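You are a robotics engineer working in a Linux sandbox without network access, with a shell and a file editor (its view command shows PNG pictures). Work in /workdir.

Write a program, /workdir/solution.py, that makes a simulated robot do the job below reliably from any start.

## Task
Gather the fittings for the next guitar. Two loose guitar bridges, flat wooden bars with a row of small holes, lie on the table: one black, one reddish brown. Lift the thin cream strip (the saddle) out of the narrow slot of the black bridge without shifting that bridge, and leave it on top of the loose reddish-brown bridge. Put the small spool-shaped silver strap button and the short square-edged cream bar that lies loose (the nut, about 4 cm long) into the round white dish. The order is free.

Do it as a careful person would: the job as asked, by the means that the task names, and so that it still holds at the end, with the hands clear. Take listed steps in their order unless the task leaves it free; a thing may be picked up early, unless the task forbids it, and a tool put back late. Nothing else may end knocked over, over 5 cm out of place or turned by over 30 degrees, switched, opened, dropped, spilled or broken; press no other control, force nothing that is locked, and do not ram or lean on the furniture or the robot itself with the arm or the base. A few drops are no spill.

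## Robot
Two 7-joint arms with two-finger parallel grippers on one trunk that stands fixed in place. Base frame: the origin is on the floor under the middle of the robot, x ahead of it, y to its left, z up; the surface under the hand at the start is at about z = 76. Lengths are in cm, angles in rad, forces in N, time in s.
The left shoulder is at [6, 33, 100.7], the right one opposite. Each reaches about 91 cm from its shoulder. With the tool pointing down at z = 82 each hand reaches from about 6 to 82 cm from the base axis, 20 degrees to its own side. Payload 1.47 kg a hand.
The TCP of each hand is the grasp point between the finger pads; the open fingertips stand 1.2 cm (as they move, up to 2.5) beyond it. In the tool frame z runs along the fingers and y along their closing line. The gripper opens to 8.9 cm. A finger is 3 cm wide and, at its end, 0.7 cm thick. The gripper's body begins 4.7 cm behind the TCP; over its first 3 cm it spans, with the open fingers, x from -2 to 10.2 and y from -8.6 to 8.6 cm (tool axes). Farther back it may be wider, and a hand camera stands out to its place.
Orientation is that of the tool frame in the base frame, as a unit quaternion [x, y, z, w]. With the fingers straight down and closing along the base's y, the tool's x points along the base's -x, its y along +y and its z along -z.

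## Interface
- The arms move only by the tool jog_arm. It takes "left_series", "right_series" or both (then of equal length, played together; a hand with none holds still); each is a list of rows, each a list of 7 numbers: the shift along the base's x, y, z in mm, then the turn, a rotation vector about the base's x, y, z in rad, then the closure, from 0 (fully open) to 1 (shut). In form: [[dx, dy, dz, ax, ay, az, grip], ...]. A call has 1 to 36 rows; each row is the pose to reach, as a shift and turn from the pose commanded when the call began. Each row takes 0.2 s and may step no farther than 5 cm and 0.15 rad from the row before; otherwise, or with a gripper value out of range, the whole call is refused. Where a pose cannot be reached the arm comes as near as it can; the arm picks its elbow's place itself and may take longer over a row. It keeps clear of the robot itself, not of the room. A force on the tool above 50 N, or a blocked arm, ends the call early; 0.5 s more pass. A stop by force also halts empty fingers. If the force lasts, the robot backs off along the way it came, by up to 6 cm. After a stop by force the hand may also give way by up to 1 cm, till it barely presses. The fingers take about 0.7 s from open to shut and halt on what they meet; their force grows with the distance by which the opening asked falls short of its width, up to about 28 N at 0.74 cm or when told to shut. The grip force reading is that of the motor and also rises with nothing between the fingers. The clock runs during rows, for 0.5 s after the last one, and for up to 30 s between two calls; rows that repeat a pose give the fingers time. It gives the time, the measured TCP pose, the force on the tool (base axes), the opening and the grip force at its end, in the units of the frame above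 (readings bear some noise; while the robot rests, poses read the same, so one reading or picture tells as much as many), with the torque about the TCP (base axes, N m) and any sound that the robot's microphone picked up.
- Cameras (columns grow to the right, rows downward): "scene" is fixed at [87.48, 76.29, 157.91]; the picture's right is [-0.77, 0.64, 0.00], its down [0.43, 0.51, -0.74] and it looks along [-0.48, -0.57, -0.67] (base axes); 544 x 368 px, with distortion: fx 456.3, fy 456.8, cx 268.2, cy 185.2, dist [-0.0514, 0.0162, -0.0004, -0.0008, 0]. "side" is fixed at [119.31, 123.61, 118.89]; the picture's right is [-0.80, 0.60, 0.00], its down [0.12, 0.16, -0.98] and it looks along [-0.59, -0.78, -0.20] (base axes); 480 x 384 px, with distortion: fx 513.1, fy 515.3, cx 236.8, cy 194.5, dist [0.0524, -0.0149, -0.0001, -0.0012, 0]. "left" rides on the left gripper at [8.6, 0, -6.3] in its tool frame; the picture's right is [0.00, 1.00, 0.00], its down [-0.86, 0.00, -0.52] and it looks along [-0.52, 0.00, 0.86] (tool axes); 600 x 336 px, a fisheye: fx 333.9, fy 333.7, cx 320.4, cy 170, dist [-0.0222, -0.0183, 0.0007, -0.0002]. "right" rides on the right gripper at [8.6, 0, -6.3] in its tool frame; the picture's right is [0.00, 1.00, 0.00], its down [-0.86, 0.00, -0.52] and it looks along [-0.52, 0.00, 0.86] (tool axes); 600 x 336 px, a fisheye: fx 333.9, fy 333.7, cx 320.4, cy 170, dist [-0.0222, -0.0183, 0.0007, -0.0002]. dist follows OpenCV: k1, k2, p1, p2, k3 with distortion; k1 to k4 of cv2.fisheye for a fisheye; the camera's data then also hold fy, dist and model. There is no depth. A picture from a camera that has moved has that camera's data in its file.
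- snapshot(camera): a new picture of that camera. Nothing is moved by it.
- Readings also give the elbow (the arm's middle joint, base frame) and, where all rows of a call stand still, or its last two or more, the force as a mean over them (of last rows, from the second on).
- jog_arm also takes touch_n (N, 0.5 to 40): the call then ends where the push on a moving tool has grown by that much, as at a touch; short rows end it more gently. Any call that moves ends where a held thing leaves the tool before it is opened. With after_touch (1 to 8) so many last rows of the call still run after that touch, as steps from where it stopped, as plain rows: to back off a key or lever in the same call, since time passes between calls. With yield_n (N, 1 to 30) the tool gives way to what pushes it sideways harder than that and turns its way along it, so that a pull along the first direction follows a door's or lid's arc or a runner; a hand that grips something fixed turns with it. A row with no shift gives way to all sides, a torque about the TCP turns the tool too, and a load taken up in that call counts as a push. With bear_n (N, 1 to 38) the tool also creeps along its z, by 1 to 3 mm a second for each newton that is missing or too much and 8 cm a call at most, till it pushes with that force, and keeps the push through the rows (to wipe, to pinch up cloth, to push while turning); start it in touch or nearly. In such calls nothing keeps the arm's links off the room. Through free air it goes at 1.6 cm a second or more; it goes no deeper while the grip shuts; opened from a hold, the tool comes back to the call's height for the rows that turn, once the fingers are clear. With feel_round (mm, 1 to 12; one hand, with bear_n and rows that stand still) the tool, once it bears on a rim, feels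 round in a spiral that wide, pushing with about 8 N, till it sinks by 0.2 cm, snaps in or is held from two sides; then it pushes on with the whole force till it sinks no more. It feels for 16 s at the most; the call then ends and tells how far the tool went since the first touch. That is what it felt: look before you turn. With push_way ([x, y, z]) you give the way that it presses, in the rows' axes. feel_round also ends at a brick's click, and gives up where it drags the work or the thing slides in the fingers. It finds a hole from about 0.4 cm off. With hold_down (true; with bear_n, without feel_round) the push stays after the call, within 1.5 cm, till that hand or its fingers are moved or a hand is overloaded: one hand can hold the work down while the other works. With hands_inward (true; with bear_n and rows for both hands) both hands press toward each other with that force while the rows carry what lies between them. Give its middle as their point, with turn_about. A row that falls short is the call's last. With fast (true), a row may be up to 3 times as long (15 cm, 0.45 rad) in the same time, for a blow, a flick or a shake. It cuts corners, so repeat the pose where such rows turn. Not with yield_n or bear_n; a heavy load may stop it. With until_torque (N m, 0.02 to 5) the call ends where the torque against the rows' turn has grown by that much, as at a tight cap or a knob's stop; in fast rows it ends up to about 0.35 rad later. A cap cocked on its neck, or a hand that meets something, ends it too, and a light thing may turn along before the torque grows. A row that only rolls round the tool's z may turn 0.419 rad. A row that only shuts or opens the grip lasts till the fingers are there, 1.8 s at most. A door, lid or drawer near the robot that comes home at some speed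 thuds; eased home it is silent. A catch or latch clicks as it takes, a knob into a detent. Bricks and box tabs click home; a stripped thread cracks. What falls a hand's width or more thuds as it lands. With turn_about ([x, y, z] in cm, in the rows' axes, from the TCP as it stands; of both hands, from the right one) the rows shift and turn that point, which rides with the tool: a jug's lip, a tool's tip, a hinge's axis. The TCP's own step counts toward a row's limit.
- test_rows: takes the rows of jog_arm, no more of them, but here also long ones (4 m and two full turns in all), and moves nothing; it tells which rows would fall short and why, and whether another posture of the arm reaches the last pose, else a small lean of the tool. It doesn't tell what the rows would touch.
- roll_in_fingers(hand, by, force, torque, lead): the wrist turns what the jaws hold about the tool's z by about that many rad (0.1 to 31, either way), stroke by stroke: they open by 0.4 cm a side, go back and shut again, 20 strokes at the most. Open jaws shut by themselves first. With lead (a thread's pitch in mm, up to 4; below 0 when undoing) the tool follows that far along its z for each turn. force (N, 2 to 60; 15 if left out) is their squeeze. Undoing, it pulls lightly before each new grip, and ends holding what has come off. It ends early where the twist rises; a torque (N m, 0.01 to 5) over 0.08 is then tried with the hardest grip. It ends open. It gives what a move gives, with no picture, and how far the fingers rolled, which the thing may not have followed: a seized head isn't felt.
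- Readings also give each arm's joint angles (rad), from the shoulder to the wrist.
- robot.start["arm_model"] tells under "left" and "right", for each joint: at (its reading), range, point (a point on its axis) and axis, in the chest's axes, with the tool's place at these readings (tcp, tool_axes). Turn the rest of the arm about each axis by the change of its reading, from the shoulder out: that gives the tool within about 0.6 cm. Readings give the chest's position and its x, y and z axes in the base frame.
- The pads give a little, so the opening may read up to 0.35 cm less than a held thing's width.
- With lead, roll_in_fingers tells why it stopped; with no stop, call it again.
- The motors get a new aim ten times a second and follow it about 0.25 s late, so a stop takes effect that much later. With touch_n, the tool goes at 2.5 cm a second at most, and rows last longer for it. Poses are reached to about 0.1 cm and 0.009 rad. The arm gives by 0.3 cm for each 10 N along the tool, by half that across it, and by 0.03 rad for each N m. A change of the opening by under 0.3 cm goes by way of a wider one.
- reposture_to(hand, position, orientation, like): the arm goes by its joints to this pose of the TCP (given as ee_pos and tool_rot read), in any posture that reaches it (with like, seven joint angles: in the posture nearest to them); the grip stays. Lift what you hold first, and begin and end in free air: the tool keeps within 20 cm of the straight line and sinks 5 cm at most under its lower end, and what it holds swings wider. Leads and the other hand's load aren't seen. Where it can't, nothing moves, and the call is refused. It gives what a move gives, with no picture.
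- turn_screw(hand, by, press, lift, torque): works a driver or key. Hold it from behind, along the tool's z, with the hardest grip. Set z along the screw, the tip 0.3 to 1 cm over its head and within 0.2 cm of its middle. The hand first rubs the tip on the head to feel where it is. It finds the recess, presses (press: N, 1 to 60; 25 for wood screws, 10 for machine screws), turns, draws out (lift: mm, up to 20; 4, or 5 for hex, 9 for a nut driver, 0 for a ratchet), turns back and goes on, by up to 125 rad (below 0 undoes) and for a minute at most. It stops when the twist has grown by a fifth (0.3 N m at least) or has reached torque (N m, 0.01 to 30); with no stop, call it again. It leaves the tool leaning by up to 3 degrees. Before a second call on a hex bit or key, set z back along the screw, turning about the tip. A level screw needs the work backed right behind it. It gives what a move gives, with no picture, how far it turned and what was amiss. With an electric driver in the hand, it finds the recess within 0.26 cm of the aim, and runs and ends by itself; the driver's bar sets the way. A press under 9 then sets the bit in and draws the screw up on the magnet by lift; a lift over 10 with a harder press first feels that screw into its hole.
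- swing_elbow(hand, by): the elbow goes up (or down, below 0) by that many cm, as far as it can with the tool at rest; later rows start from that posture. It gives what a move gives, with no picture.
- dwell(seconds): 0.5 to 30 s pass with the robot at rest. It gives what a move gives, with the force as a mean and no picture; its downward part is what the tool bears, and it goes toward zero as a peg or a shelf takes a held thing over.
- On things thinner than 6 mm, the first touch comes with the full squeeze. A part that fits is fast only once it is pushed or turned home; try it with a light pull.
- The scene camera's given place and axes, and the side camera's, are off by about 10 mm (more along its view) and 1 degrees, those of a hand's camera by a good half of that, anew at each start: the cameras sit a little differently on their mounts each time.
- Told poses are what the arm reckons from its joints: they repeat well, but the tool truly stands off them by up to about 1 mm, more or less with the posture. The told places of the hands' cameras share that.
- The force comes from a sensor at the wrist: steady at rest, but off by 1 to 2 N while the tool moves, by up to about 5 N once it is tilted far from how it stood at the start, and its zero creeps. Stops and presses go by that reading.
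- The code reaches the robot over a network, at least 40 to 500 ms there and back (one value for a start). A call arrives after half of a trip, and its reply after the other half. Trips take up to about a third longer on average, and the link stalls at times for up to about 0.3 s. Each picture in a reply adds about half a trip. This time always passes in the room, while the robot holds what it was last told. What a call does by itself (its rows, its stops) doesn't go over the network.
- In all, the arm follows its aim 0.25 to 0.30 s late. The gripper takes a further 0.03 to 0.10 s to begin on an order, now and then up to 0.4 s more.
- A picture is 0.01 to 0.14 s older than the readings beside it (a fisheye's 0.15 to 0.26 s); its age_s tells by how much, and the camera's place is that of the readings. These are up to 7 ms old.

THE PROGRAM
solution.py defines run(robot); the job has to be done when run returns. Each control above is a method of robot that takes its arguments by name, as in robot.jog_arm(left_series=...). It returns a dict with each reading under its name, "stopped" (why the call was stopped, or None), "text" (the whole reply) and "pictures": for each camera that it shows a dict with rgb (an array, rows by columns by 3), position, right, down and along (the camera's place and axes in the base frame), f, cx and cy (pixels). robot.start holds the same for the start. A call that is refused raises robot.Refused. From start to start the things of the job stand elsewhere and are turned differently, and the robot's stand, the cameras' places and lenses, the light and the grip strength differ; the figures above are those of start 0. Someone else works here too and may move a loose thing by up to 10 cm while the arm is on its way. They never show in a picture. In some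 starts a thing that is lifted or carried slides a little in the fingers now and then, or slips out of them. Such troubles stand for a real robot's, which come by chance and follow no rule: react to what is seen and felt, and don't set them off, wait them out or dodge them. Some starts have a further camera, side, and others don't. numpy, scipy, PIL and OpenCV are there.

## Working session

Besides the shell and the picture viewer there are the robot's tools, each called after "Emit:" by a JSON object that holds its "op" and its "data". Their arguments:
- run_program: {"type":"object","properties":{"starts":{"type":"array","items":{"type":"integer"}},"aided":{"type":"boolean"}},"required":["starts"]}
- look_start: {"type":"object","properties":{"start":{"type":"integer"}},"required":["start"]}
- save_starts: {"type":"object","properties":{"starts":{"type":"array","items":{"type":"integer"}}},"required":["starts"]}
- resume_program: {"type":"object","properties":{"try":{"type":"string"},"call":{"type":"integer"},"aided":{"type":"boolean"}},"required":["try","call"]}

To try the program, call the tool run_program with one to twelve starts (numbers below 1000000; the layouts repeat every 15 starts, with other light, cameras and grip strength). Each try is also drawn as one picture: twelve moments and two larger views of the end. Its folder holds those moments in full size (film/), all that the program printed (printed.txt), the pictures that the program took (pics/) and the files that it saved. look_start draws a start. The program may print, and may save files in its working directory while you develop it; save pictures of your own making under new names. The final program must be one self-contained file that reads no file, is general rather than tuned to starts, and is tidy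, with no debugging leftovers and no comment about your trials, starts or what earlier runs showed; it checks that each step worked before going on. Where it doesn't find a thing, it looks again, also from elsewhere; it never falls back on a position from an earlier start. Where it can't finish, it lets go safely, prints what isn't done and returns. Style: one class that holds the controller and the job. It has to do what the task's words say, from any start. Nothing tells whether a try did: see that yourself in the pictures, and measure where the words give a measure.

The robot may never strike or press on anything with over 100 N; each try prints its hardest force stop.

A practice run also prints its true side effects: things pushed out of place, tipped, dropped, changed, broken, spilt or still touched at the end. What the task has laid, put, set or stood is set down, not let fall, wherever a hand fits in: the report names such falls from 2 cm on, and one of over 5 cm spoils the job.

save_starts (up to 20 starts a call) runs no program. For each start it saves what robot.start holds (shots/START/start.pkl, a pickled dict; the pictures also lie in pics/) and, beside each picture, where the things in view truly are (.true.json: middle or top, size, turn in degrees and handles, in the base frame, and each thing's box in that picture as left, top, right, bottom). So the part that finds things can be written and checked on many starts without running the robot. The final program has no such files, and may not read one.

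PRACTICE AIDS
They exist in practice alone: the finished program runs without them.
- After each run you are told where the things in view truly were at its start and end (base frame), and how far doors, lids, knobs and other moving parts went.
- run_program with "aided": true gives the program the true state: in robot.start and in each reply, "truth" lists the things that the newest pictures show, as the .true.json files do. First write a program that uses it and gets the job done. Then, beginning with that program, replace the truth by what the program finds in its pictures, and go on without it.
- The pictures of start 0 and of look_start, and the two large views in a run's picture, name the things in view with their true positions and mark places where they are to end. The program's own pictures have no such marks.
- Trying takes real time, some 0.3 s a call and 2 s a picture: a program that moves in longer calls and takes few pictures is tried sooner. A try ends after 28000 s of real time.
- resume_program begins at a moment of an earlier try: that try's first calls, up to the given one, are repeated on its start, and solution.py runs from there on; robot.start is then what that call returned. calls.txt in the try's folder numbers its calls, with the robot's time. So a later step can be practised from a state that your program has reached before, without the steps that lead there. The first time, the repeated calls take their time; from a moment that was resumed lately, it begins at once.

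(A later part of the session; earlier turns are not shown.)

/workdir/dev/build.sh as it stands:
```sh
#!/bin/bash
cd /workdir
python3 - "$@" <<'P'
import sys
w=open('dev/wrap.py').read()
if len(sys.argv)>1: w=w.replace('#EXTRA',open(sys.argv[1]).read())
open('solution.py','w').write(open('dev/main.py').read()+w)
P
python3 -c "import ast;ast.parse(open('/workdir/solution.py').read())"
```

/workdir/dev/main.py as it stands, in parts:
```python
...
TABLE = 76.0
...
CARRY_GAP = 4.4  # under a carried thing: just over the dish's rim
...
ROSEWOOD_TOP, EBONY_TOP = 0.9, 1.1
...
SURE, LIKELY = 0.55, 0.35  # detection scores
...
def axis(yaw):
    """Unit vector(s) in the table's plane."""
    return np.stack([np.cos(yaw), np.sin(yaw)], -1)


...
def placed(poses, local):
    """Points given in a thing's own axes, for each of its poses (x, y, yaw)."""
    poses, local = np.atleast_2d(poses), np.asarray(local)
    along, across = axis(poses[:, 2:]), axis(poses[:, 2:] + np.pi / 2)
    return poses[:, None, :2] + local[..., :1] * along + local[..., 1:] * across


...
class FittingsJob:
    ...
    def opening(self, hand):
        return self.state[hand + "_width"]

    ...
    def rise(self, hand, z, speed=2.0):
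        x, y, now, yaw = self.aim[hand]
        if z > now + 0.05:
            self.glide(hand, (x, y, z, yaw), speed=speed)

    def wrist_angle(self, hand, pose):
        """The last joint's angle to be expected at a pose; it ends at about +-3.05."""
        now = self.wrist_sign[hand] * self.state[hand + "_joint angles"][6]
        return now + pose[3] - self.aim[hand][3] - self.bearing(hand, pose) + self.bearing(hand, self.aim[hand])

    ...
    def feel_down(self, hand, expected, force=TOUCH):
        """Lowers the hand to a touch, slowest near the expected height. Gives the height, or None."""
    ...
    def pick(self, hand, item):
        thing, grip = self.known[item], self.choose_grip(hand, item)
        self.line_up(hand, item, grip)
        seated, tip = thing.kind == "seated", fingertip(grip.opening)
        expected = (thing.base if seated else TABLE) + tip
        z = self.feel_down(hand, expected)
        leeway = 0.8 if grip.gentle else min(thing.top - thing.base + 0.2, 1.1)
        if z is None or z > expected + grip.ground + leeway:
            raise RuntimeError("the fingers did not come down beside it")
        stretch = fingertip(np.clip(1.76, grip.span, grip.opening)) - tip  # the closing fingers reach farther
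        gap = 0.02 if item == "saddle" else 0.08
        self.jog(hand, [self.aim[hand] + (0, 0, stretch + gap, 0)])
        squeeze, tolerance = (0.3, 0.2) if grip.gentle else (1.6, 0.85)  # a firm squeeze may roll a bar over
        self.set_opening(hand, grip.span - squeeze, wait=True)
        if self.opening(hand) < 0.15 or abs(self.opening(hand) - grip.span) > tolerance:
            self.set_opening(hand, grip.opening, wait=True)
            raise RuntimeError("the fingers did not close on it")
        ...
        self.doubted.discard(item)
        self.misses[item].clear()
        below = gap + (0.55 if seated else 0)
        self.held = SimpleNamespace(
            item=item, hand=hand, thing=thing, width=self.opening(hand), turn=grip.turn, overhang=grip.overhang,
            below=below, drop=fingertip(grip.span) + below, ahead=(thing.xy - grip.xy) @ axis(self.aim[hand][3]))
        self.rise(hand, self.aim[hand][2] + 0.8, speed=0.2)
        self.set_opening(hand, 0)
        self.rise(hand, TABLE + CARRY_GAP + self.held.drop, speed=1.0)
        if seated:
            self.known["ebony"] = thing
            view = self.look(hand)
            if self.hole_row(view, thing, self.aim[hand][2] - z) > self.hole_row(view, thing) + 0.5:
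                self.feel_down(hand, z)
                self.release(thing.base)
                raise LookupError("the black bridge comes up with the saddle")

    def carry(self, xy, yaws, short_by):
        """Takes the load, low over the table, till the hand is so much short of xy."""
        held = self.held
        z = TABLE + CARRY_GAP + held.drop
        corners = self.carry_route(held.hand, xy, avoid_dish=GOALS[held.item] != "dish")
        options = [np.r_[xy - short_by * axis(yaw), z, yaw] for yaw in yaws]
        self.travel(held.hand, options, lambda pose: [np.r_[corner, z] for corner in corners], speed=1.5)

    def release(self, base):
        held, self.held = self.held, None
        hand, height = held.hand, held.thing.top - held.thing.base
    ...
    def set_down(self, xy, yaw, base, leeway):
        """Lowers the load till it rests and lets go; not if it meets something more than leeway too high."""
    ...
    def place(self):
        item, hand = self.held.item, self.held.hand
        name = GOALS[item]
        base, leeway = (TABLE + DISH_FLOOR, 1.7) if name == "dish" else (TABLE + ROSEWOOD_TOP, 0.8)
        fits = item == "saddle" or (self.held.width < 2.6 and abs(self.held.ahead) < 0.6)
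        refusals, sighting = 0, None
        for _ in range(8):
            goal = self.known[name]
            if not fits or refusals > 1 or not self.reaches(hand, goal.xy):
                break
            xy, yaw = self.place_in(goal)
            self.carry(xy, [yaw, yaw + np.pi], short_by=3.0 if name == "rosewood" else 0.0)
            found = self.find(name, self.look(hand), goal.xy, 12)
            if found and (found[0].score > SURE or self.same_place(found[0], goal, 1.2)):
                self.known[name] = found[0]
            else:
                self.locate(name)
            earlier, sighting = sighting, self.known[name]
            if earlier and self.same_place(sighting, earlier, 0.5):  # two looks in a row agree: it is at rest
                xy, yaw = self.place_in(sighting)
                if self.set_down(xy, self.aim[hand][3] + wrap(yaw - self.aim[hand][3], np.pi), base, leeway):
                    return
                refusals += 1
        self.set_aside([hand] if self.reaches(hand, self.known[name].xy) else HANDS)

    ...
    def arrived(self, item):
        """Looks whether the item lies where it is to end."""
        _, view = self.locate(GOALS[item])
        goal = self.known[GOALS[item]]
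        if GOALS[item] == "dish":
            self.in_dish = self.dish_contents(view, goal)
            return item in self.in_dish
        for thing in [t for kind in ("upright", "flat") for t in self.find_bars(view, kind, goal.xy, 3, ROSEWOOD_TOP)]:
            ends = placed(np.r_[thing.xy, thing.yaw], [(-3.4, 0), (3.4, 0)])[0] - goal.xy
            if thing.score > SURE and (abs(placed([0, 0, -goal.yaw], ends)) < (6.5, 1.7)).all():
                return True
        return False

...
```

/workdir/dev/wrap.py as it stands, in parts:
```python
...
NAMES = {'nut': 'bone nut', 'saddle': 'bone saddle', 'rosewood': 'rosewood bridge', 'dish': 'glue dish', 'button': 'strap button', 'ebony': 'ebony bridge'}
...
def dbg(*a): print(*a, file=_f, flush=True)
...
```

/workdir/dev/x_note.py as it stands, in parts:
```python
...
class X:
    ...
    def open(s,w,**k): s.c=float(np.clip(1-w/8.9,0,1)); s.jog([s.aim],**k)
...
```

Emit:
{"op": "run_program", "data": {"starts": [277505,331509,106,113], "aided": true}}

```text
start 277505: the program ran to its end; ended at 223 s after 121 calls; force stops 0; side effects: none; picture: runs/030_start277505/film.png
truly, at the start (base frame, cm): bone saddle middle [69.2, 15.3, 77.1], turned -33.0 degrees; rosewood bridge middle [43.2, -2.6, 76.4], turned -109.0 degrees; strap button middle [30.1, -14.7, 76.7], turned 167.0 degrees; glue dish middle [42.1, -25.6, 77.7], turned 15.0 degrees; bone nut middle [55.3, -33.2, 76.3], turned 29.0 degrees; ebony bridge middle [68.9, 14.7, 76.7], turned -33.0 degrees; notebook cover middle [64.0, 57.9, 77.0], turned to -0.0 degrees (shut 0.0, open 170.0); black notebook middle [64.0, 57.9, 76.5], turned 8.0 degrees
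truly, at the end (base frame, cm): bone saddle middle [43.2, -2.4, 77.3], turned -109.0 degrees; rosewood bridge middle [43.2, -2.6, 76.4], turned -109.0 degrees; strap button middle [42.2, -25.3, 77.5], turned -138.0 degrees; glue dish middle [42.3, -25.7, 77.7], turned 14.0 degrees; bone nut middle [42.9, -26.5, 77.1], turned 44.0 degrees; ebony bridge middle [68.9, 14.7, 76.7], turned -33.0 degrees; notebook cover middle [64.0, 57.9, 77.0], turned to -0.0 degrees (shut 0.0, open 170.0); glue brush middle [63.5, -54.0, 76.8], turned 92.0 degrees; black notebook middle [64.0, 57.9, 76.5], turned 8.0 degrees; moisture meter key middle [66.6, -75.4, 78.2], slid to -0.0 (shut 0.0, open 0.2); moisture meter middle [67.1, -73.5, 77.1], turned 75.0 degrees; beeswax block middle [77.0, -69.0, 77.0], turned 60.0 degrees; felt buffing block middle [77.0, -79.0, 77.5], turned 20.0 degrees
truly, parts that move: notebook cover turns from 0 (shut) to 170 (open) degrees: -0 at the start, -0 to -0 on the way, -0 at the end; moisture meter key slides from 0 (shut) to 2 (open) mm: -0 at the start, -0 to -0 on the way, -0 at the end
All three fittings are in place.

start 331509: the program ran to its end; ended at 281 s after 179 calls; force stops 0; side effects: none; picture: runs/030_start331509/film.png
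truly, at the start (base frame, cm): bone saddle middle [74.2, 20.3, 77.1], turned -33.0 degrees; rosewood bridge middle [48.1, -2.6, 76.4], turned -9.0 degrees; strap button middle [50.3, -15.8, 76.7], turned 26.0 degrees; glue dish middle [46.4, -25.3, 77.7], turned 23.0 degrees; bone nut middle [33.5, -16.9, 76.3], turned 78.0 degrees; ebony bridge middle [73.9, 19.7, 76.7], turned -33.0 degrees; notebook cover middle [69.0, 62.9, 77.0], turned to -0.0 degrees (shut 0.0, open 170.0); black notebook middle [69.0, 62.9, 76.5], turned 8.0 degrees
truly, at the end (base frame, cm): bone saddle middle [47.4, -2.5, 77.0], turned 172.0 degrees; rosewood bridge middle [47.5, -2.5, 76.4], turned -7.0 degrees; strap button middle [46.0, -24.7, 77.5], turned 60.0 degrees; glue dish middle [46.4, -25.3, 77.7], turned 23.0 degrees; bone nut middle [47.3, -25.6, 77.1], turned 59.0 degrees; ebony bridge middle [73.9, 19.7, 76.7], turned -33.0 degrees; notebook cover middle [69.0, 62.9, 77.0], turned to -0.0 degrees (shut 0.0, open 170.0); black notebook middle [69.0, 62.9, 76.5], turned 8.0 degrees; moisture meter key middle [71.6, -70.4, 78.2], slid to -0.0 (shut 0.0, open 0.2); moisture meter middle [72.1, -68.5, 77.1], turned 75.0 degrees; glue brush middle [68.5, -49.0, 76.8], turned 92.0 degrees; beeswax block middle [82.0, -64.0, 77.0], turned 60.0 degrees; felt buffing block middle [82.0, -74.0, 77.5], turned 20.0 degrees
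truly, parts that move: notebook cover turns from 0 (shut) to 170 (open) degrees: -0 at the start, -0 to -0 on the way, -0 at the end; moisture meter key slides from 0 (shut) to 2 (open) mm: -0 at the start, -0 to -0 on the way, -0 at the end
saddle: it slipped out of the fingers; trying again
saddle: the fingers did not close on it; trying again
saddle: the fingers did not close on it; trying again
All three fittings are in place.

start 106: the program ran to its end; ended at 308 s after 173 calls; force stops 0; side effects: none; picture: runs/030_start106/film.png
truly, at the start (base frame, cm): bone saddle middle [69.2, 10.3, 77.1], turned -33.0 degrees; rosewood bridge middle [35.8, -19.1, 76.4], turned -112.0 degrees; strap button middle [38.4, -2.6, 76.7], turned 70.0 degrees; glue dish middle [46.1, -25.8, 77.7], turned 178.0 degrees; bone nut middle [32.1, -0.5, 76.3], turned 138.0 degrees; ebony bridge middle [68.9, 9.7, 76.7], turned -33.0 degrees; notebook cover middle [64.0, 52.9, 77.0], turned to -0.0 degrees (shut 0.0, open 170.0); black notebook middle [64.0, 52.9, 76.5], turned 8.0 degrees
truly, at the end (base frame, cm): bone saddle middle [35.8, -19.0, 77.0], turned -112.0 degrees; rosewood bridge middle [35.7, -19.1, 76.4], turned -112.0 degrees; strap button middle [46.4, -25.6, 77.5], turned 96.0 degrees; glue dish middle [46.2, -25.8, 77.7], turned 179.0 degrees; bone nut middle [45.2, -26.1, 77.1], turned 97.0 degrees; ebony bridge middle [68.9, 9.7, 76.7], turned -33.0 degrees; glue brush middle [63.5, -59.0, 76.8], turned 92.0 degrees; notebook cover middle [64.0, 52.9, 77.0], turned to -0.0 degrees (shut 0.0, open 170.0); black notebook middle [64.0, 52.9, 76.5], turned 8.0 degrees; moisture meter key middle [66.6, -80.4, 78.2], slid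 to -0.0 (shut 0.0, open 0.2); moisture meter middle [67.1, -78.5, 77.1], turned 75.0 degrees; beeswax block middle [77.0, -74.0, 77.0], turned 60.0 degrees; felt buffing block middle [77.0, -84.0, 77.5], turned 20.0 degrees
truly, parts that move: notebook cover turns from 0 (shut) to 170 (open) degrees: -0 at the start, -0 to -0 on the way, -0 at the end; moisture meter key slides from 0 (shut) to 2 (open) mm: -0 at the start, -0 to -0 on the way, -0 at the end
saddle: it slipped out of the fingers; trying again
saddle: it slipped out of the fingers; trying again
All three fittings are in place.

start 113: the program ran to its end; ended at 172 s after 121 calls; force stops 0; side effects: none; picture: runs/030_start113/film.png
truly, at the start (base frame, cm): bone saddle middle [69.2, 15.3, 77.1], turned -33.0 degrees; rosewood bridge middle [52.8, -16.6, 76.4], turned -159.0 degrees; strap button middle [45.4, -24.1, 76.7], turned -143.0 degrees; glue dish middle [53.0, -28.5, 77.7], turned -87.0 degrees; bone nut middle [50.1, -6.5, 76.3], turned 41.0 degrees; ebony bridge middle [68.9, 14.7, 76.7], turned -33.0 degrees; notebook cover middle [64.0, 57.9, 77.0], turned to -0.0 degrees (shut 0.0, open 170.0); black notebook middle [64.0, 57.9, 76.5], turned 8.0 degrees
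truly, at the end (base frame, cm): bone saddle middle [52.8, -16.4, 77.3], turned -159.0 degrees; rosewood bridge middle [52.8, -16.6, 76.4], turned -159.0 degrees; strap button middle [53.2, -28.0, 77.5], turned -163.0 degrees; glue dish middle [53.0, -28.5, 77.7], turned -87.0 degrees; bone nut middle [53.4, -29.3, 77.1], turned 17.0 degrees; ebony bridge middle [68.9, 14.8, 76.7], turned -33.0 degrees; notebook cover middle [64.0, 57.9, 77.0], turned to -0.0 degrees (shut 0.0, open 170.0); glue brush middle [63.5, -54.0, 76.8], turned 92.0 degrees; black notebook middle [64.0, 57.9, 76.5], turned 8.0 degrees; moisture meter key middle [66.6, -75.4, 78.2], slid to -0.0 (shut 0.0, open 0.2); moisture meter middle [67.1, -73.5, 77.1], turned 75.0 degrees; beeswax block middle [77.0, -69.0, 77.0], turned 60.0 degrees; felt buffing block middle [77.0, -79.0, 77.5], turned 20.0 degrees
truly, parts that move: notebook cover turns from 0 (shut) to 170 (open) degrees: -0 at the start, -0 to -0 on the way, -0 at the end; moisture meter key slides from 0 (shut) to 2 (open) mm: -0 at the start, -0 to -0 on the way, -0 at the end
All three fittings are in place.
```

```bash
cd /workdir && cp dev/main.py solution.py; for s in 277505 331509 106 113; do echo "=== $s"; grep -E "INHAND|STOPPED|JOGFAIL|PICKFAIL|HELD|touch|SET ASIDE|TRUTH (bone s|rosew)" runs/030_start$s/dev.txt | cut -c1-190; done
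```

```text
=== 277505
  48.5 touch pick [ 55.46 -33.28  78.62  -2.64] off 0.11
  54.6 HELD nut 0.92
      INHAND nut along 0.15 across -0.06 below 2.43 tilt 0 w 0.88
      INHAND nut along 0.16 across -0.12 below 2.46 tilt 0 w 0.88
      INHAND nut along 0.13 across -0.08 below 2.43 tilt 0 w 0.88
  67.8 touch set_down [ 42.6  -26.12  79.49  -2.41] off 0.11
  91.5 touch pick [ 30.09 -14.66  78.56  -3.39] off 0.07
  97.5 HELD button 1.48
      INHAND button along -0.02 across 0.09 below 1.95 tilt 1 w 1.48
      INHAND button along -0.12 across -0.04 below 1.93 tilt 2 w 1.48
      INHAND button along -0.04 across -0.09 below 1.93 tilt 2 w 1.48
 114.0 touch set_down [ 42.3  -25.65  79.98  -2.41] off 0.58
 170.0 touch pick [69.2  15.24 79.62 -0.58] off 0.0
 176.2    TRUTH bone saddle [69.2, 15.3, 77.1] -33.0 -> [69.2, 15.3, 80.9] -33.0 4
      INHAND saddle along -0.04 across 0.04 below 2.53 tilt 4 w 0.28
 176.2 HELD saddle 0.28
 183.1    TRUTH bone saddle [69.2, 15.3, 80.9] -33.0 -> [44.3, 0.2, 80.9] -110.0 2
      INHAND saddle along 0.03 across -0.03 below 2.56 tilt 2 w 0.28
      INHAND saddle along -0.08 across 0.05 below 2.52 tilt 2 w 0.28
 193.3 touch set_down [43.1  -2.47 79.89 -1.9 ] off -0.05
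 199.1    TRUTH bone saddle [44.2, 0.4, 80.9] -109.0 -> [43.2, -2.4, 77.3] -109.0 0
=== 331509
  42.4 touch pick [ 33.44 -17.05  78.5   -1.77] off -0.01
  47.2 HELD nut 0.92
      INHAND nut along -0.07 across 0.05 below 2.27 tilt 0 w 0.88
      INHAND nut along -0.08 across 0.03 below 2.29 tilt 0 w 0.88
      INHAND nut along -0.17 across 0.01 below 2.31 tilt 0 w 0.88
  58.1 touch set_down [ 46.86 -25.61  79.38  -2.1 ] off -0.0
  74.8 touch pick [ 50.09 -15.92  78.45  -2.69] off -0.04
  79.8 HELD button 1.48
      INHAND button along -0.19 across 0.00 below 1.79 tilt 1 w 1.48
      INHAND button along -0.15 across 0.01 below 1.84 tilt 1 w 1.48
      INHAND button along -0.14 across 0.05 below 1.83 tilt 1 w 1.48
  91.1 touch set_down [ 46.16 -25.17  79.86  -2.09] off 0.46
 137.9 touch pick [74.33 20.21 79.65 -0.58] off 0.03
 142.5    TRUTH bone saddle [74.2, 20.3, 77.1] -33.0 -> [74.2, 20.2, 80.9] -34.0 0
      INHAND saddle along -0.14 across 0.03 below 2.57 tilt 0 w 0.28
 142.5 HELD saddle 0.28
 150.2 JOGFAIL RuntimeError('it slipped out of the fingers') ['deliver', 'place', 'carry', 'travel', 'jog'] [51.3  -3.25 83.44 -3.29] [51.57 -3.15 83.51 -3.25] [-0.038, 0.726, 0.883, 1.696, 
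      STOPPED stopped in row 33 (left hand): the held thing left the tool; the commanded pose is now the measured one 0.0
 152.1    TRUTH bone saddle [74.2, 20.2, 80.9] -34.0 -> [51.6, -6.7, 76.1] -173.0 90
 169.0 touch pick [48.68 -7.12 78.64  3.26] off 0.13
 172.2 PICKFAIL saddle RuntimeError('the fingers did not close on it') 2.28
 174.8    TRUTH bone saddle [51.6, -6.7, 76.1] -173.0 -> [51.5, -5.9, 76.1] -179.0 90
 190.0 touch pick [51.56 -6.27 77.8   4.74] off 0.32
 193.7 PICKFAIL saddle RuntimeError('the fingers did not close on it') 8.16
 199.5    TRUTH bone saddle [51.5, -5.9, 76.1] -179.0 -> [52.2, -6.1, 76.1] 179.0 90
 199.5    TRUTH rosewood bridge [48.1, -2.5, 76.4] -7.0 -> [47.5, -2.5, 76.4] -7.0 0
 213.6 touch pick [52.23 -7.55 77.48  4.7 ] off 0.0
 218.5 HELD saddle 7.2
 218.5    TRUTH bone saddle [52.2, -6.1, 76.1] 179.0 -> [52.2, -6.1, 80.5] 179.0 90
      INHAND saddle along -1.48 across 0.00 below 1.72 tilt 90 w 7.2
 220.7    TRUTH bone saddle [52.2, -6.1, 80.5] 179.0 -> [48.1, 1.8, 80.5] 172.0 90
      INHAND saddle along -1.51 across -0.05 below 1.70 tilt 90 w 7.2
 226.2    TRUTH bone saddle [48.1, 1.8, 80.5] 172.0 -> [50.5, -3.1, 88.7] 82.0 90
      INHAND saddle along -1.45 across -0.05 below 1.86 tilt 90 w 7.16
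 231.0    TRUTH bone saddle [50.5, -3.1, 88.7] 82.0 -> [46.9, -7.1, 80.4] -7.0 90
      INHAND saddle along -1.48 across -0.07 below 1.82 tilt 90 w 7.16
 236.6    TRUTH bone saddle [46.9, -7.1, 80.4] -7.0 -> [50.4, -3.0, 88.7] 82.0 90
      INHAND saddle along -1.54 across 0.01 below 1.83 tilt 90 w 7.16
 253.3 touch set_down [47.3  -3.92 78.88  4.58] off 0.16
 261.6    TRUTH bone saddle [50.4, -3.0, 88.7] 82.0 -> [47.4, -2.5, 77.0] 172.0 90
=== 106
  49.0 touch pick [32.12 -0.38 78.52 -3.88] off 0.01
  54.9 HELD nut 0.87
      INHAND nut along -0.07 across -0.05 below 2.32 tilt 0 w 0.87
      INHAND nut along -0.02 across -0.03 below 2.50 tilt 0 w 0.87
      INHAND nut along -0.07 across -0.05 below 2.48 tilt 0 w 0.87
  68.6 touch set_down [ 45.7  -25.92  79.6   -4.6 ] off 0.22
  92.3 touch pick [38.18 -2.67 78.51 -2.02] off 0.02
  97.8 HELD button 1.47
      INHAND button along -0.21 across 0.06 below 1.89 tilt 3 w 1.47
      INHAND button along -0.16 across 0.06 below 1.88 tilt 3 w 1.47
      INHAND button along -0.17 across 0.03 below 1.86 tilt 3 w 1.47
 112.9 touch set_down [ 46.35 -25.69  79.91  -1.46] off 0.51
 165.2 touch pick [69.23 10.22 79.66 -0.58] off 0.04
 170.6    TRUTH bone saddle [69.2, 10.3, 77.1] -33.0 -> [69.1, 10.2, 80.9] -34.0 0
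      INHAND saddle along -0.03 across -0.06 below 2.60 tilt 0 w 0.28
 170.6 HELD saddle 0.28
 173.3 JOGFAIL RuntimeError('it slipped out of the fingers') ['deliver', 'place', 'carry', 'travel', 'jog'] [ 36.94 -16.25  83.44  -1.97] [66.42  5.96 83.41 -0.74] [0.236, 0.824, 0.283, 1.25
      STOPPED stopped in row 6 (left hand): the held thing left the tool; the commanded pose is now the measured one 0.0
 179.0    TRUTH bone saddle [69.1, 10.2, 80.9] -34.0 -> [66.6, 7.0, 76.4] -36.0 90
 212.3 touch pick [66.18  6.48 77.74 -5.34] off 0.26
 218.0 HELD saddle 7.2
 218.0    TRUTH bone saddle [66.6, 7.0, 76.4] -36.0 -> [66.5, 7.1, 80.5] -36.0 90
      INHAND saddle along 0.40 across 0.03 below 1.73 tilt 90 w 7.2
 224.5 JOGFAIL RuntimeError('it slipped out of the fingers') ['deliver', 'place', 'carry', 'travel', 'jog'] [ 33.13 -17.89  82.22  -6.67] [ 38.76 -14.81  82.05  -6.47] [0.103, 0.948, 1.152, 
      STOPPED stopped in row 26 (left hand): the held thing left the tool; the commanded pose is now the measured one 0.0
 231.2    TRUTH bone saddle [66.5, 7.1, 80.5] -36.0 -> [39.6, -13.2, 76.6] -105.0 91
 247.1 touch pick [40.54 -9.52 78.54  1.31] off 0.03
 252.7 HELD saddle 0.87
 252.7    TRUTH bone saddle [39.6, -13.2, 76.6] -105.0 -> [39.6, -13.2, 81.1] -105.0 91
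      INHAND saddle along -3.87 across 0.02 below 1.85 tilt 91 w 0.87
 256.2    TRUTH bone saddle [39.6, -13.2, 81.1] -105.0 -> [33.2, -25.7, 81.0] -112.0 91
      INHAND saddle along -3.87 across -0.04 below 1.90 tilt 91 w 0.87
 258.6    TRUTH bone saddle [33.2, -25.7, 81.0] -112.0 -> [33.4, -25.2, 81.0] -112.0 91
      INHAND saddle along -3.86 across -0.02 below 1.93 tilt 91 w 0.87
 261.0    TRUTH bone saddle [33.4, -25.2, 81.0] -112.0 -> [33.1, -25.8, 81.0] -113.0 91
      INHAND saddle along -3.92 across 0.01 below 1.91 tilt 91 w 0.87
 263.9    TRUTH bone saddle [33.1, -25.8, 81.0] -113.0 -> [33.7, -24.4, 88.7] -113.0 91
      INHAND saddle along -3.88 across 0.02 below 1.89 tilt 91 w 0.87
 278.4 touch set_down [ 37.28 -15.49  79.41   1.19] off -0.01
 283.9    TRUTH bone saddle [33.7, -24.4, 88.7] -113.0 -> [35.8, -19.0, 77.0] -112.0 90
=== 113
  39.6 touch pick [50.04 -6.58 78.47 -2.43] off -0.04
  44.4 HELD nut 0.94
      INHAND nut along -0.09 across -0.03 below 2.32 tilt 0 w 0.86
      INHAND nut along -0.06 across -0.04 below 2.40 tilt 0 w 0.86
      INHAND nut along -0.10 across 0.02 below 2.36 tilt 0 w 0.86
  55.5 touch set_down [ 53.17 -29.11  79.51  -2.85] off 0.13
  70.6 touch pick [ 45.22 -24.18  78.46  -2.51] off -0.03
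  75.2 HELD button 1.48
      INHAND button along -0.22 across 0.05 below 1.79 tilt 2 w 1.48
      INHAND button along -0.22 across 0.02 below 1.83 tilt 1 w 1.48
      INHAND button along -0.25 across 0.04 below 1.75 tilt 2 w 1.48
  84.9 touch set_down [ 52.94 -28.32  79.88  -2.86] off 0.48
 129.8 touch pick [69.11 15.24 79.63 -0.59] off 0.01
 134.2    TRUTH bone saddle [69.2, 15.3, 77.1] -33.0 -> [69.2, 15.3, 80.9] -33.0 0
      INHAND saddle along 0.04 across 0.12 below 2.54 tilt 0 w 0.29
 134.2 HELD saddle 0.29
 140.6    TRUTH bone saddle [69.2, 15.3, 80.9] -33.0 -> [56.0, -15.4, 80.9] -159.0 0
      INHAND saddle along -0.06 across -0.05 below 2.55 tilt 0 w 0.29
 142.2    TRUTH bone saddle [56.0, -15.4, 80.9] -159.0 -> [55.7, -15.3, 80.9] -159.0 0
      INHAND saddle along -0.05 across -0.01 below 2.51 tilt 0 w 0.29
 148.5 touch set_down [ 52.8  -16.4   79.9   -2.78] off -0.04
 153.0    TRUTH bone saddle [55.7, -15.3, 80.9] -159.0 -> [52.8, -16.4, 77.3] -159.0 0
```

```bash
cd /workdir && sed -n '/218.5 HELD/,/253.3 touch/p' runs/030_start331509/dev.txt | grep -E "look|find" | cut -c1-170; echo; sed -n '/252.7 HELD/,/278.4 touch/p' runs/030_start106/dev.txt | grep -E "look|find" | cut -c1-170; cat dev/show.py
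```

```text
 218.5 look 33 look left [52.23 -7.55 82.22  4.7 ] q [ 0.89  0.65 -0.22  2.17] w 7.2
 220.7 look 34 look left [48.01  0.28 82.22  4.58] q [ 0.87  0.4  -0.23  2.01] w 7.2
         find rosewood 34 
 226.2 look 35 look left [49.09 -2.89 90.55  3.01] q [ 0.7   0.36 -0.01  0.56] w 7.16
         find rosewood 35 rosewood 0.84 [47.43 -2.64] err(-0.06,-0.15,-0.3)
 231.0 look 36 look left [47.05 -5.62 82.22  1.44] q [ 0.56  0.49  0.21 -0.85] w 7.16
         find rosewood 36 
 236.6 look 37 look left [48.91 -2.83 90.55  3.01] q [0.68 0.35 0.02 0.57] w 7.16
         find rosewood 37 rosewood 0.84 [47.46 -2.63] err(-0.02,-0.13,-0.3)

 252.7 look 32 look left [40.54 -9.52 82.92  1.31] q [ 0.9   0.42 -0.01 -0.95] w 0.87
 256.2 look 33 look left [ 34.61 -22.11  82.92   1.19] q [ 1.04  0.65  0.07 -0.84] w 0.87
         find rosewood 33 rosewood 0.48 [ 35.9  -18.87] err(-0.25,+0.01,0.1)
 258.6 look 34 look left [ 34.78 -21.65  82.92   1.19] q [ 1.03  0.64  0.07 -0.84] w 0.87
         find rosewood 34 rosewood 0.49 [ 35.71 -19.46] err(+0.37,+0.05,-0.3)
 261.0 look 35 look left [ 34.57 -22.24  82.92   1.18] q [ 1.04  0.66  0.07 -0.84] w 0.87
         find rosewood 35 
 263.9 look 36 look left [ 35.14 -20.85  90.55   1.18] q [ 1.01  0.54  0.08 -0.86] w 0.87
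         find rosewood 36 rosewood 0.82 [ 35.78 -19.2 ] err(+0.10,+0.01,-0.0)
# show.py run n n n : views of a dev run
import sys,pickle,types; sys.path.insert(0,'dev')
from main import *
from PIL import Image
def load(d):
    D=pickle.load(open(d+'/log.pkl','rb')); J=FittingsJob(types.SimpleNamespace(start=D['start'])); J.bench=D['bench']; return J,D['log']
def at(J,e,L=None):
    last=L[-1] if L else e
    J.camera_fix=dict(last['fix']); J.colour_cast=dict(last['cast']); J.held=e['held']; J.known=dict(e['known'])
    return J.make_view(e['hand'],e['pic'],e['width'])
if __name__=='__main__':
    T=[];d=None
    for a in sys.argv[1:]:
        if not a.isdigit(): d='runs/'+a; J,L=load(d); continue
        im=np.array(L[int(a)]['pic']['rgb']).copy(); cv2.putText(im,d[5:]+' '+a,(30,15),0,0.5,(255,0,0)); T.append(im)
    c=2 if len(T)<=6 else 3
    T+=[T[0]*0]*(-len(T)%c)
    Image.fromarray(np.vstack([np.hstack(T[k:k+c]) for k in range(0,len(T),c)])).save('/tmp/m.png')
```

```bash
cd /workdir && python3 dev/show.py 030_start331509 34 35 36 030_start106 33 35 36
```

```text
(no output)
```

View /tmp/m.png

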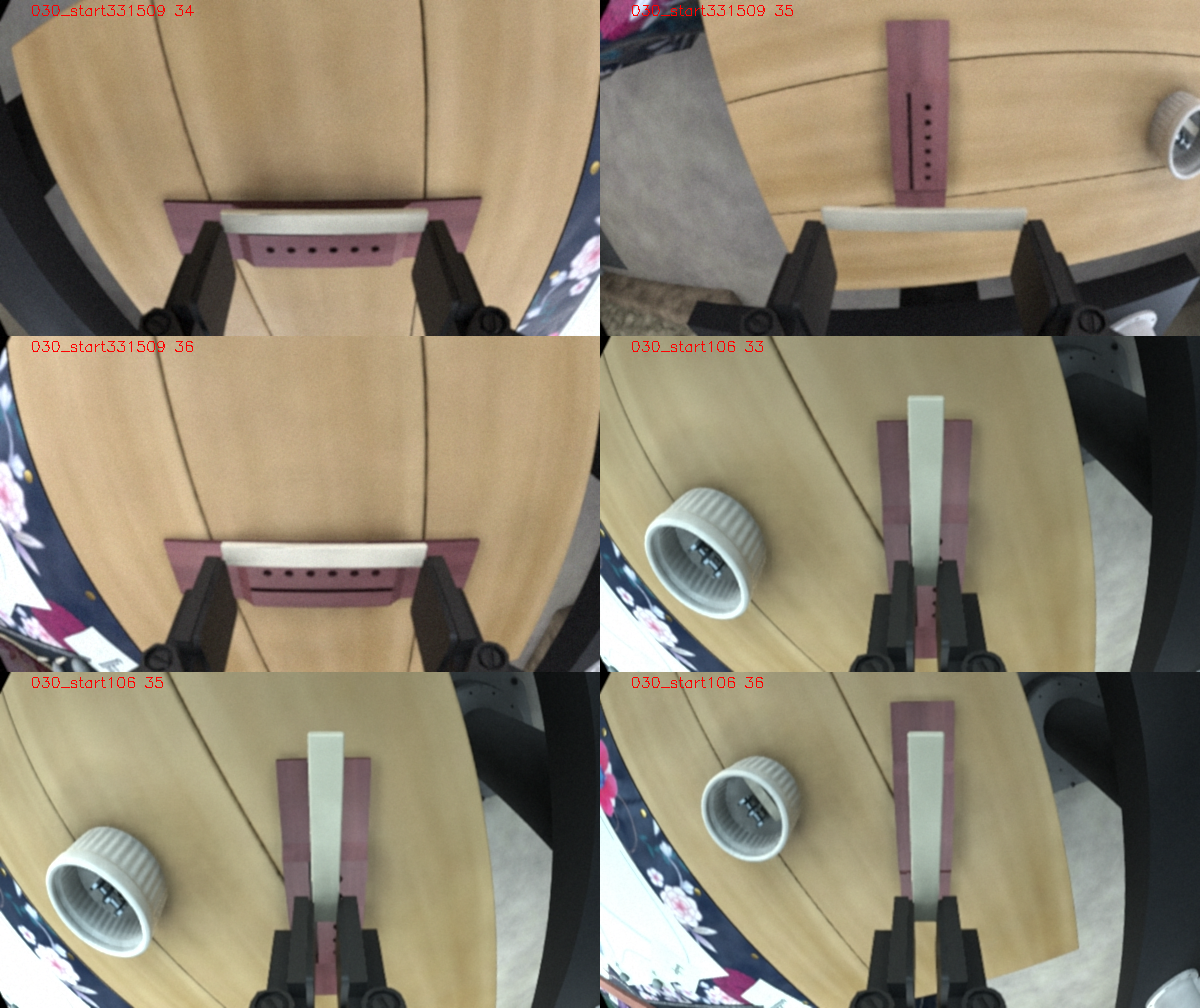

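```bash
cd /workdir && python3 - <<'E'
p='dev/main.py'; s=open(p).read()
def rep(a,b):
    global s
    assert s.count(a)==1,a
    s=s.replace(a,b)
rep('''        expected = (thing.base if seated else TABLE) + tip
        z = self.feel_down(hand, expected)
        leeway = 0.8 if grip.gentle else min(thing.top - thing.base + 0.2, 1.1)
        if z is None or z > expected + grip.ground + leeway:
''','''        floor = thing.base if thing.base >= TABLE + EBONY_TOP else TABLE
        z = self.feel_down(hand, floor + tip)
        leeway = 0.8 if grip.gentle else min(thing.top - thing.base + 0.2, 1.1)
        if z is None or z > max(floor, TABLE + grip.ground) + tip + leeway:
''')
rep('''        self.rise(hand, TABLE + CARRY_GAP + self.held.drop, speed=1.0)
        if seated:
            self.known["ebony"] = thing
            view = self.look(hand)
            if self.hole_row(view, thing, self.aim[hand][2] - z) > self.hole_row(view, thing) + 0.5:
                self.feel_down(hand, z)
                self.release(thing.base)
                raise LookupError("the black bridge comes up with the saddle")
''','''        if seated:
            self.take_deeper(z)
        self.rise(hand, TABLE + CARRY_GAP + self.held.drop, speed=1.0)

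    def take_deeper(self, seated_z):
        """Only the saddle's edge stood out of the slot: stands it across the slot and takes it by its full height."""
        hand, saddle = self.held.hand, self.held.thing
        self.known["ebony"] = saddle
        self.rise(hand, seated_z + 1.6, speed=0.5)
        view = self.look(hand)
        if self.hole_row(view, saddle, self.aim[hand][2] - seated_z) > self.hole_row(view, saddle) + 0.5:
            self.feel_down(hand, seated_z)
            self.release(saddle.base)
            raise LookupError("the black bridge comes up with the saddle")
        turn = -np.copysign(0.3, self.wrist_angle(hand, self.aim[hand]))
        if self.set_down(saddle.xy, self.aim[hand][3] + turn, saddle.base, 0.8):
            self.pick(hand, "saddle")
''')
rep('''        refusals, sighting = 0, None
''','''        short_by = 0.0 if name == "dish" else -2.0 if self.held.turn else 3.0  # so that the load hides little of it
        refusals, sighting = 0, None
''')
rep('''short_by=3.0 if name == "rosewood" else 0.0)''','''short_by)''')
rep('''            if thing.score > SURE and (abs(placed([0, 0, -goal.yaw], ends)) < (6.5, 1.7)).all():
                return True
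''','''            if thing.score > SURE and (abs(placed([0, 0, -goal.yaw], ends)) < (6.5, 1.7)).all():
                return thing.kind == "flat" or self.hole_row(view, thing) < 0.6  # on top, not sunk into the slot
''')
open(p,'w').write(s)
E
cat > dev/x_slide.py <<'E'
class Dev(Dev):
    def look(self, hand):
        v = super().look(hand)
        if self.held:
            t = self.T[NAMES[self.held.item]]; p = np.array(self.state[hand + '_ee_pos']); d = np.array(t['centre']) - p
            a = self.aim[hand][3]
            dbg('      INHAND', self.held.item, 'along %.2f across %.2f below %.2f' % (d[:2] @ axis(a), d[:2] @ axis(a + np.pi / 2), -d[2]), 'tilt', t['tilt'], 'w', self.opening(hand))
        return v
    def hole_row(self, *a):
        r = super().hole_row(*a); c = sys._getframe(1).f_code.co_name
        if c in ('take_deeper', 'arrived'): dbg('         holes', c, '%.2f' % r)
        return r
    def jog(self, hand, poses, touch=None):
        try: return super().jog(hand, poses, touch)
        except RuntimeError:
            dbg('      STOPPED', self.state['stopped'], self.opening(hand)); raise
E
bash dev/build.sh dev/x_slide.py; awk 'length>120' dev/main.py
```

```text
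(no output)
```

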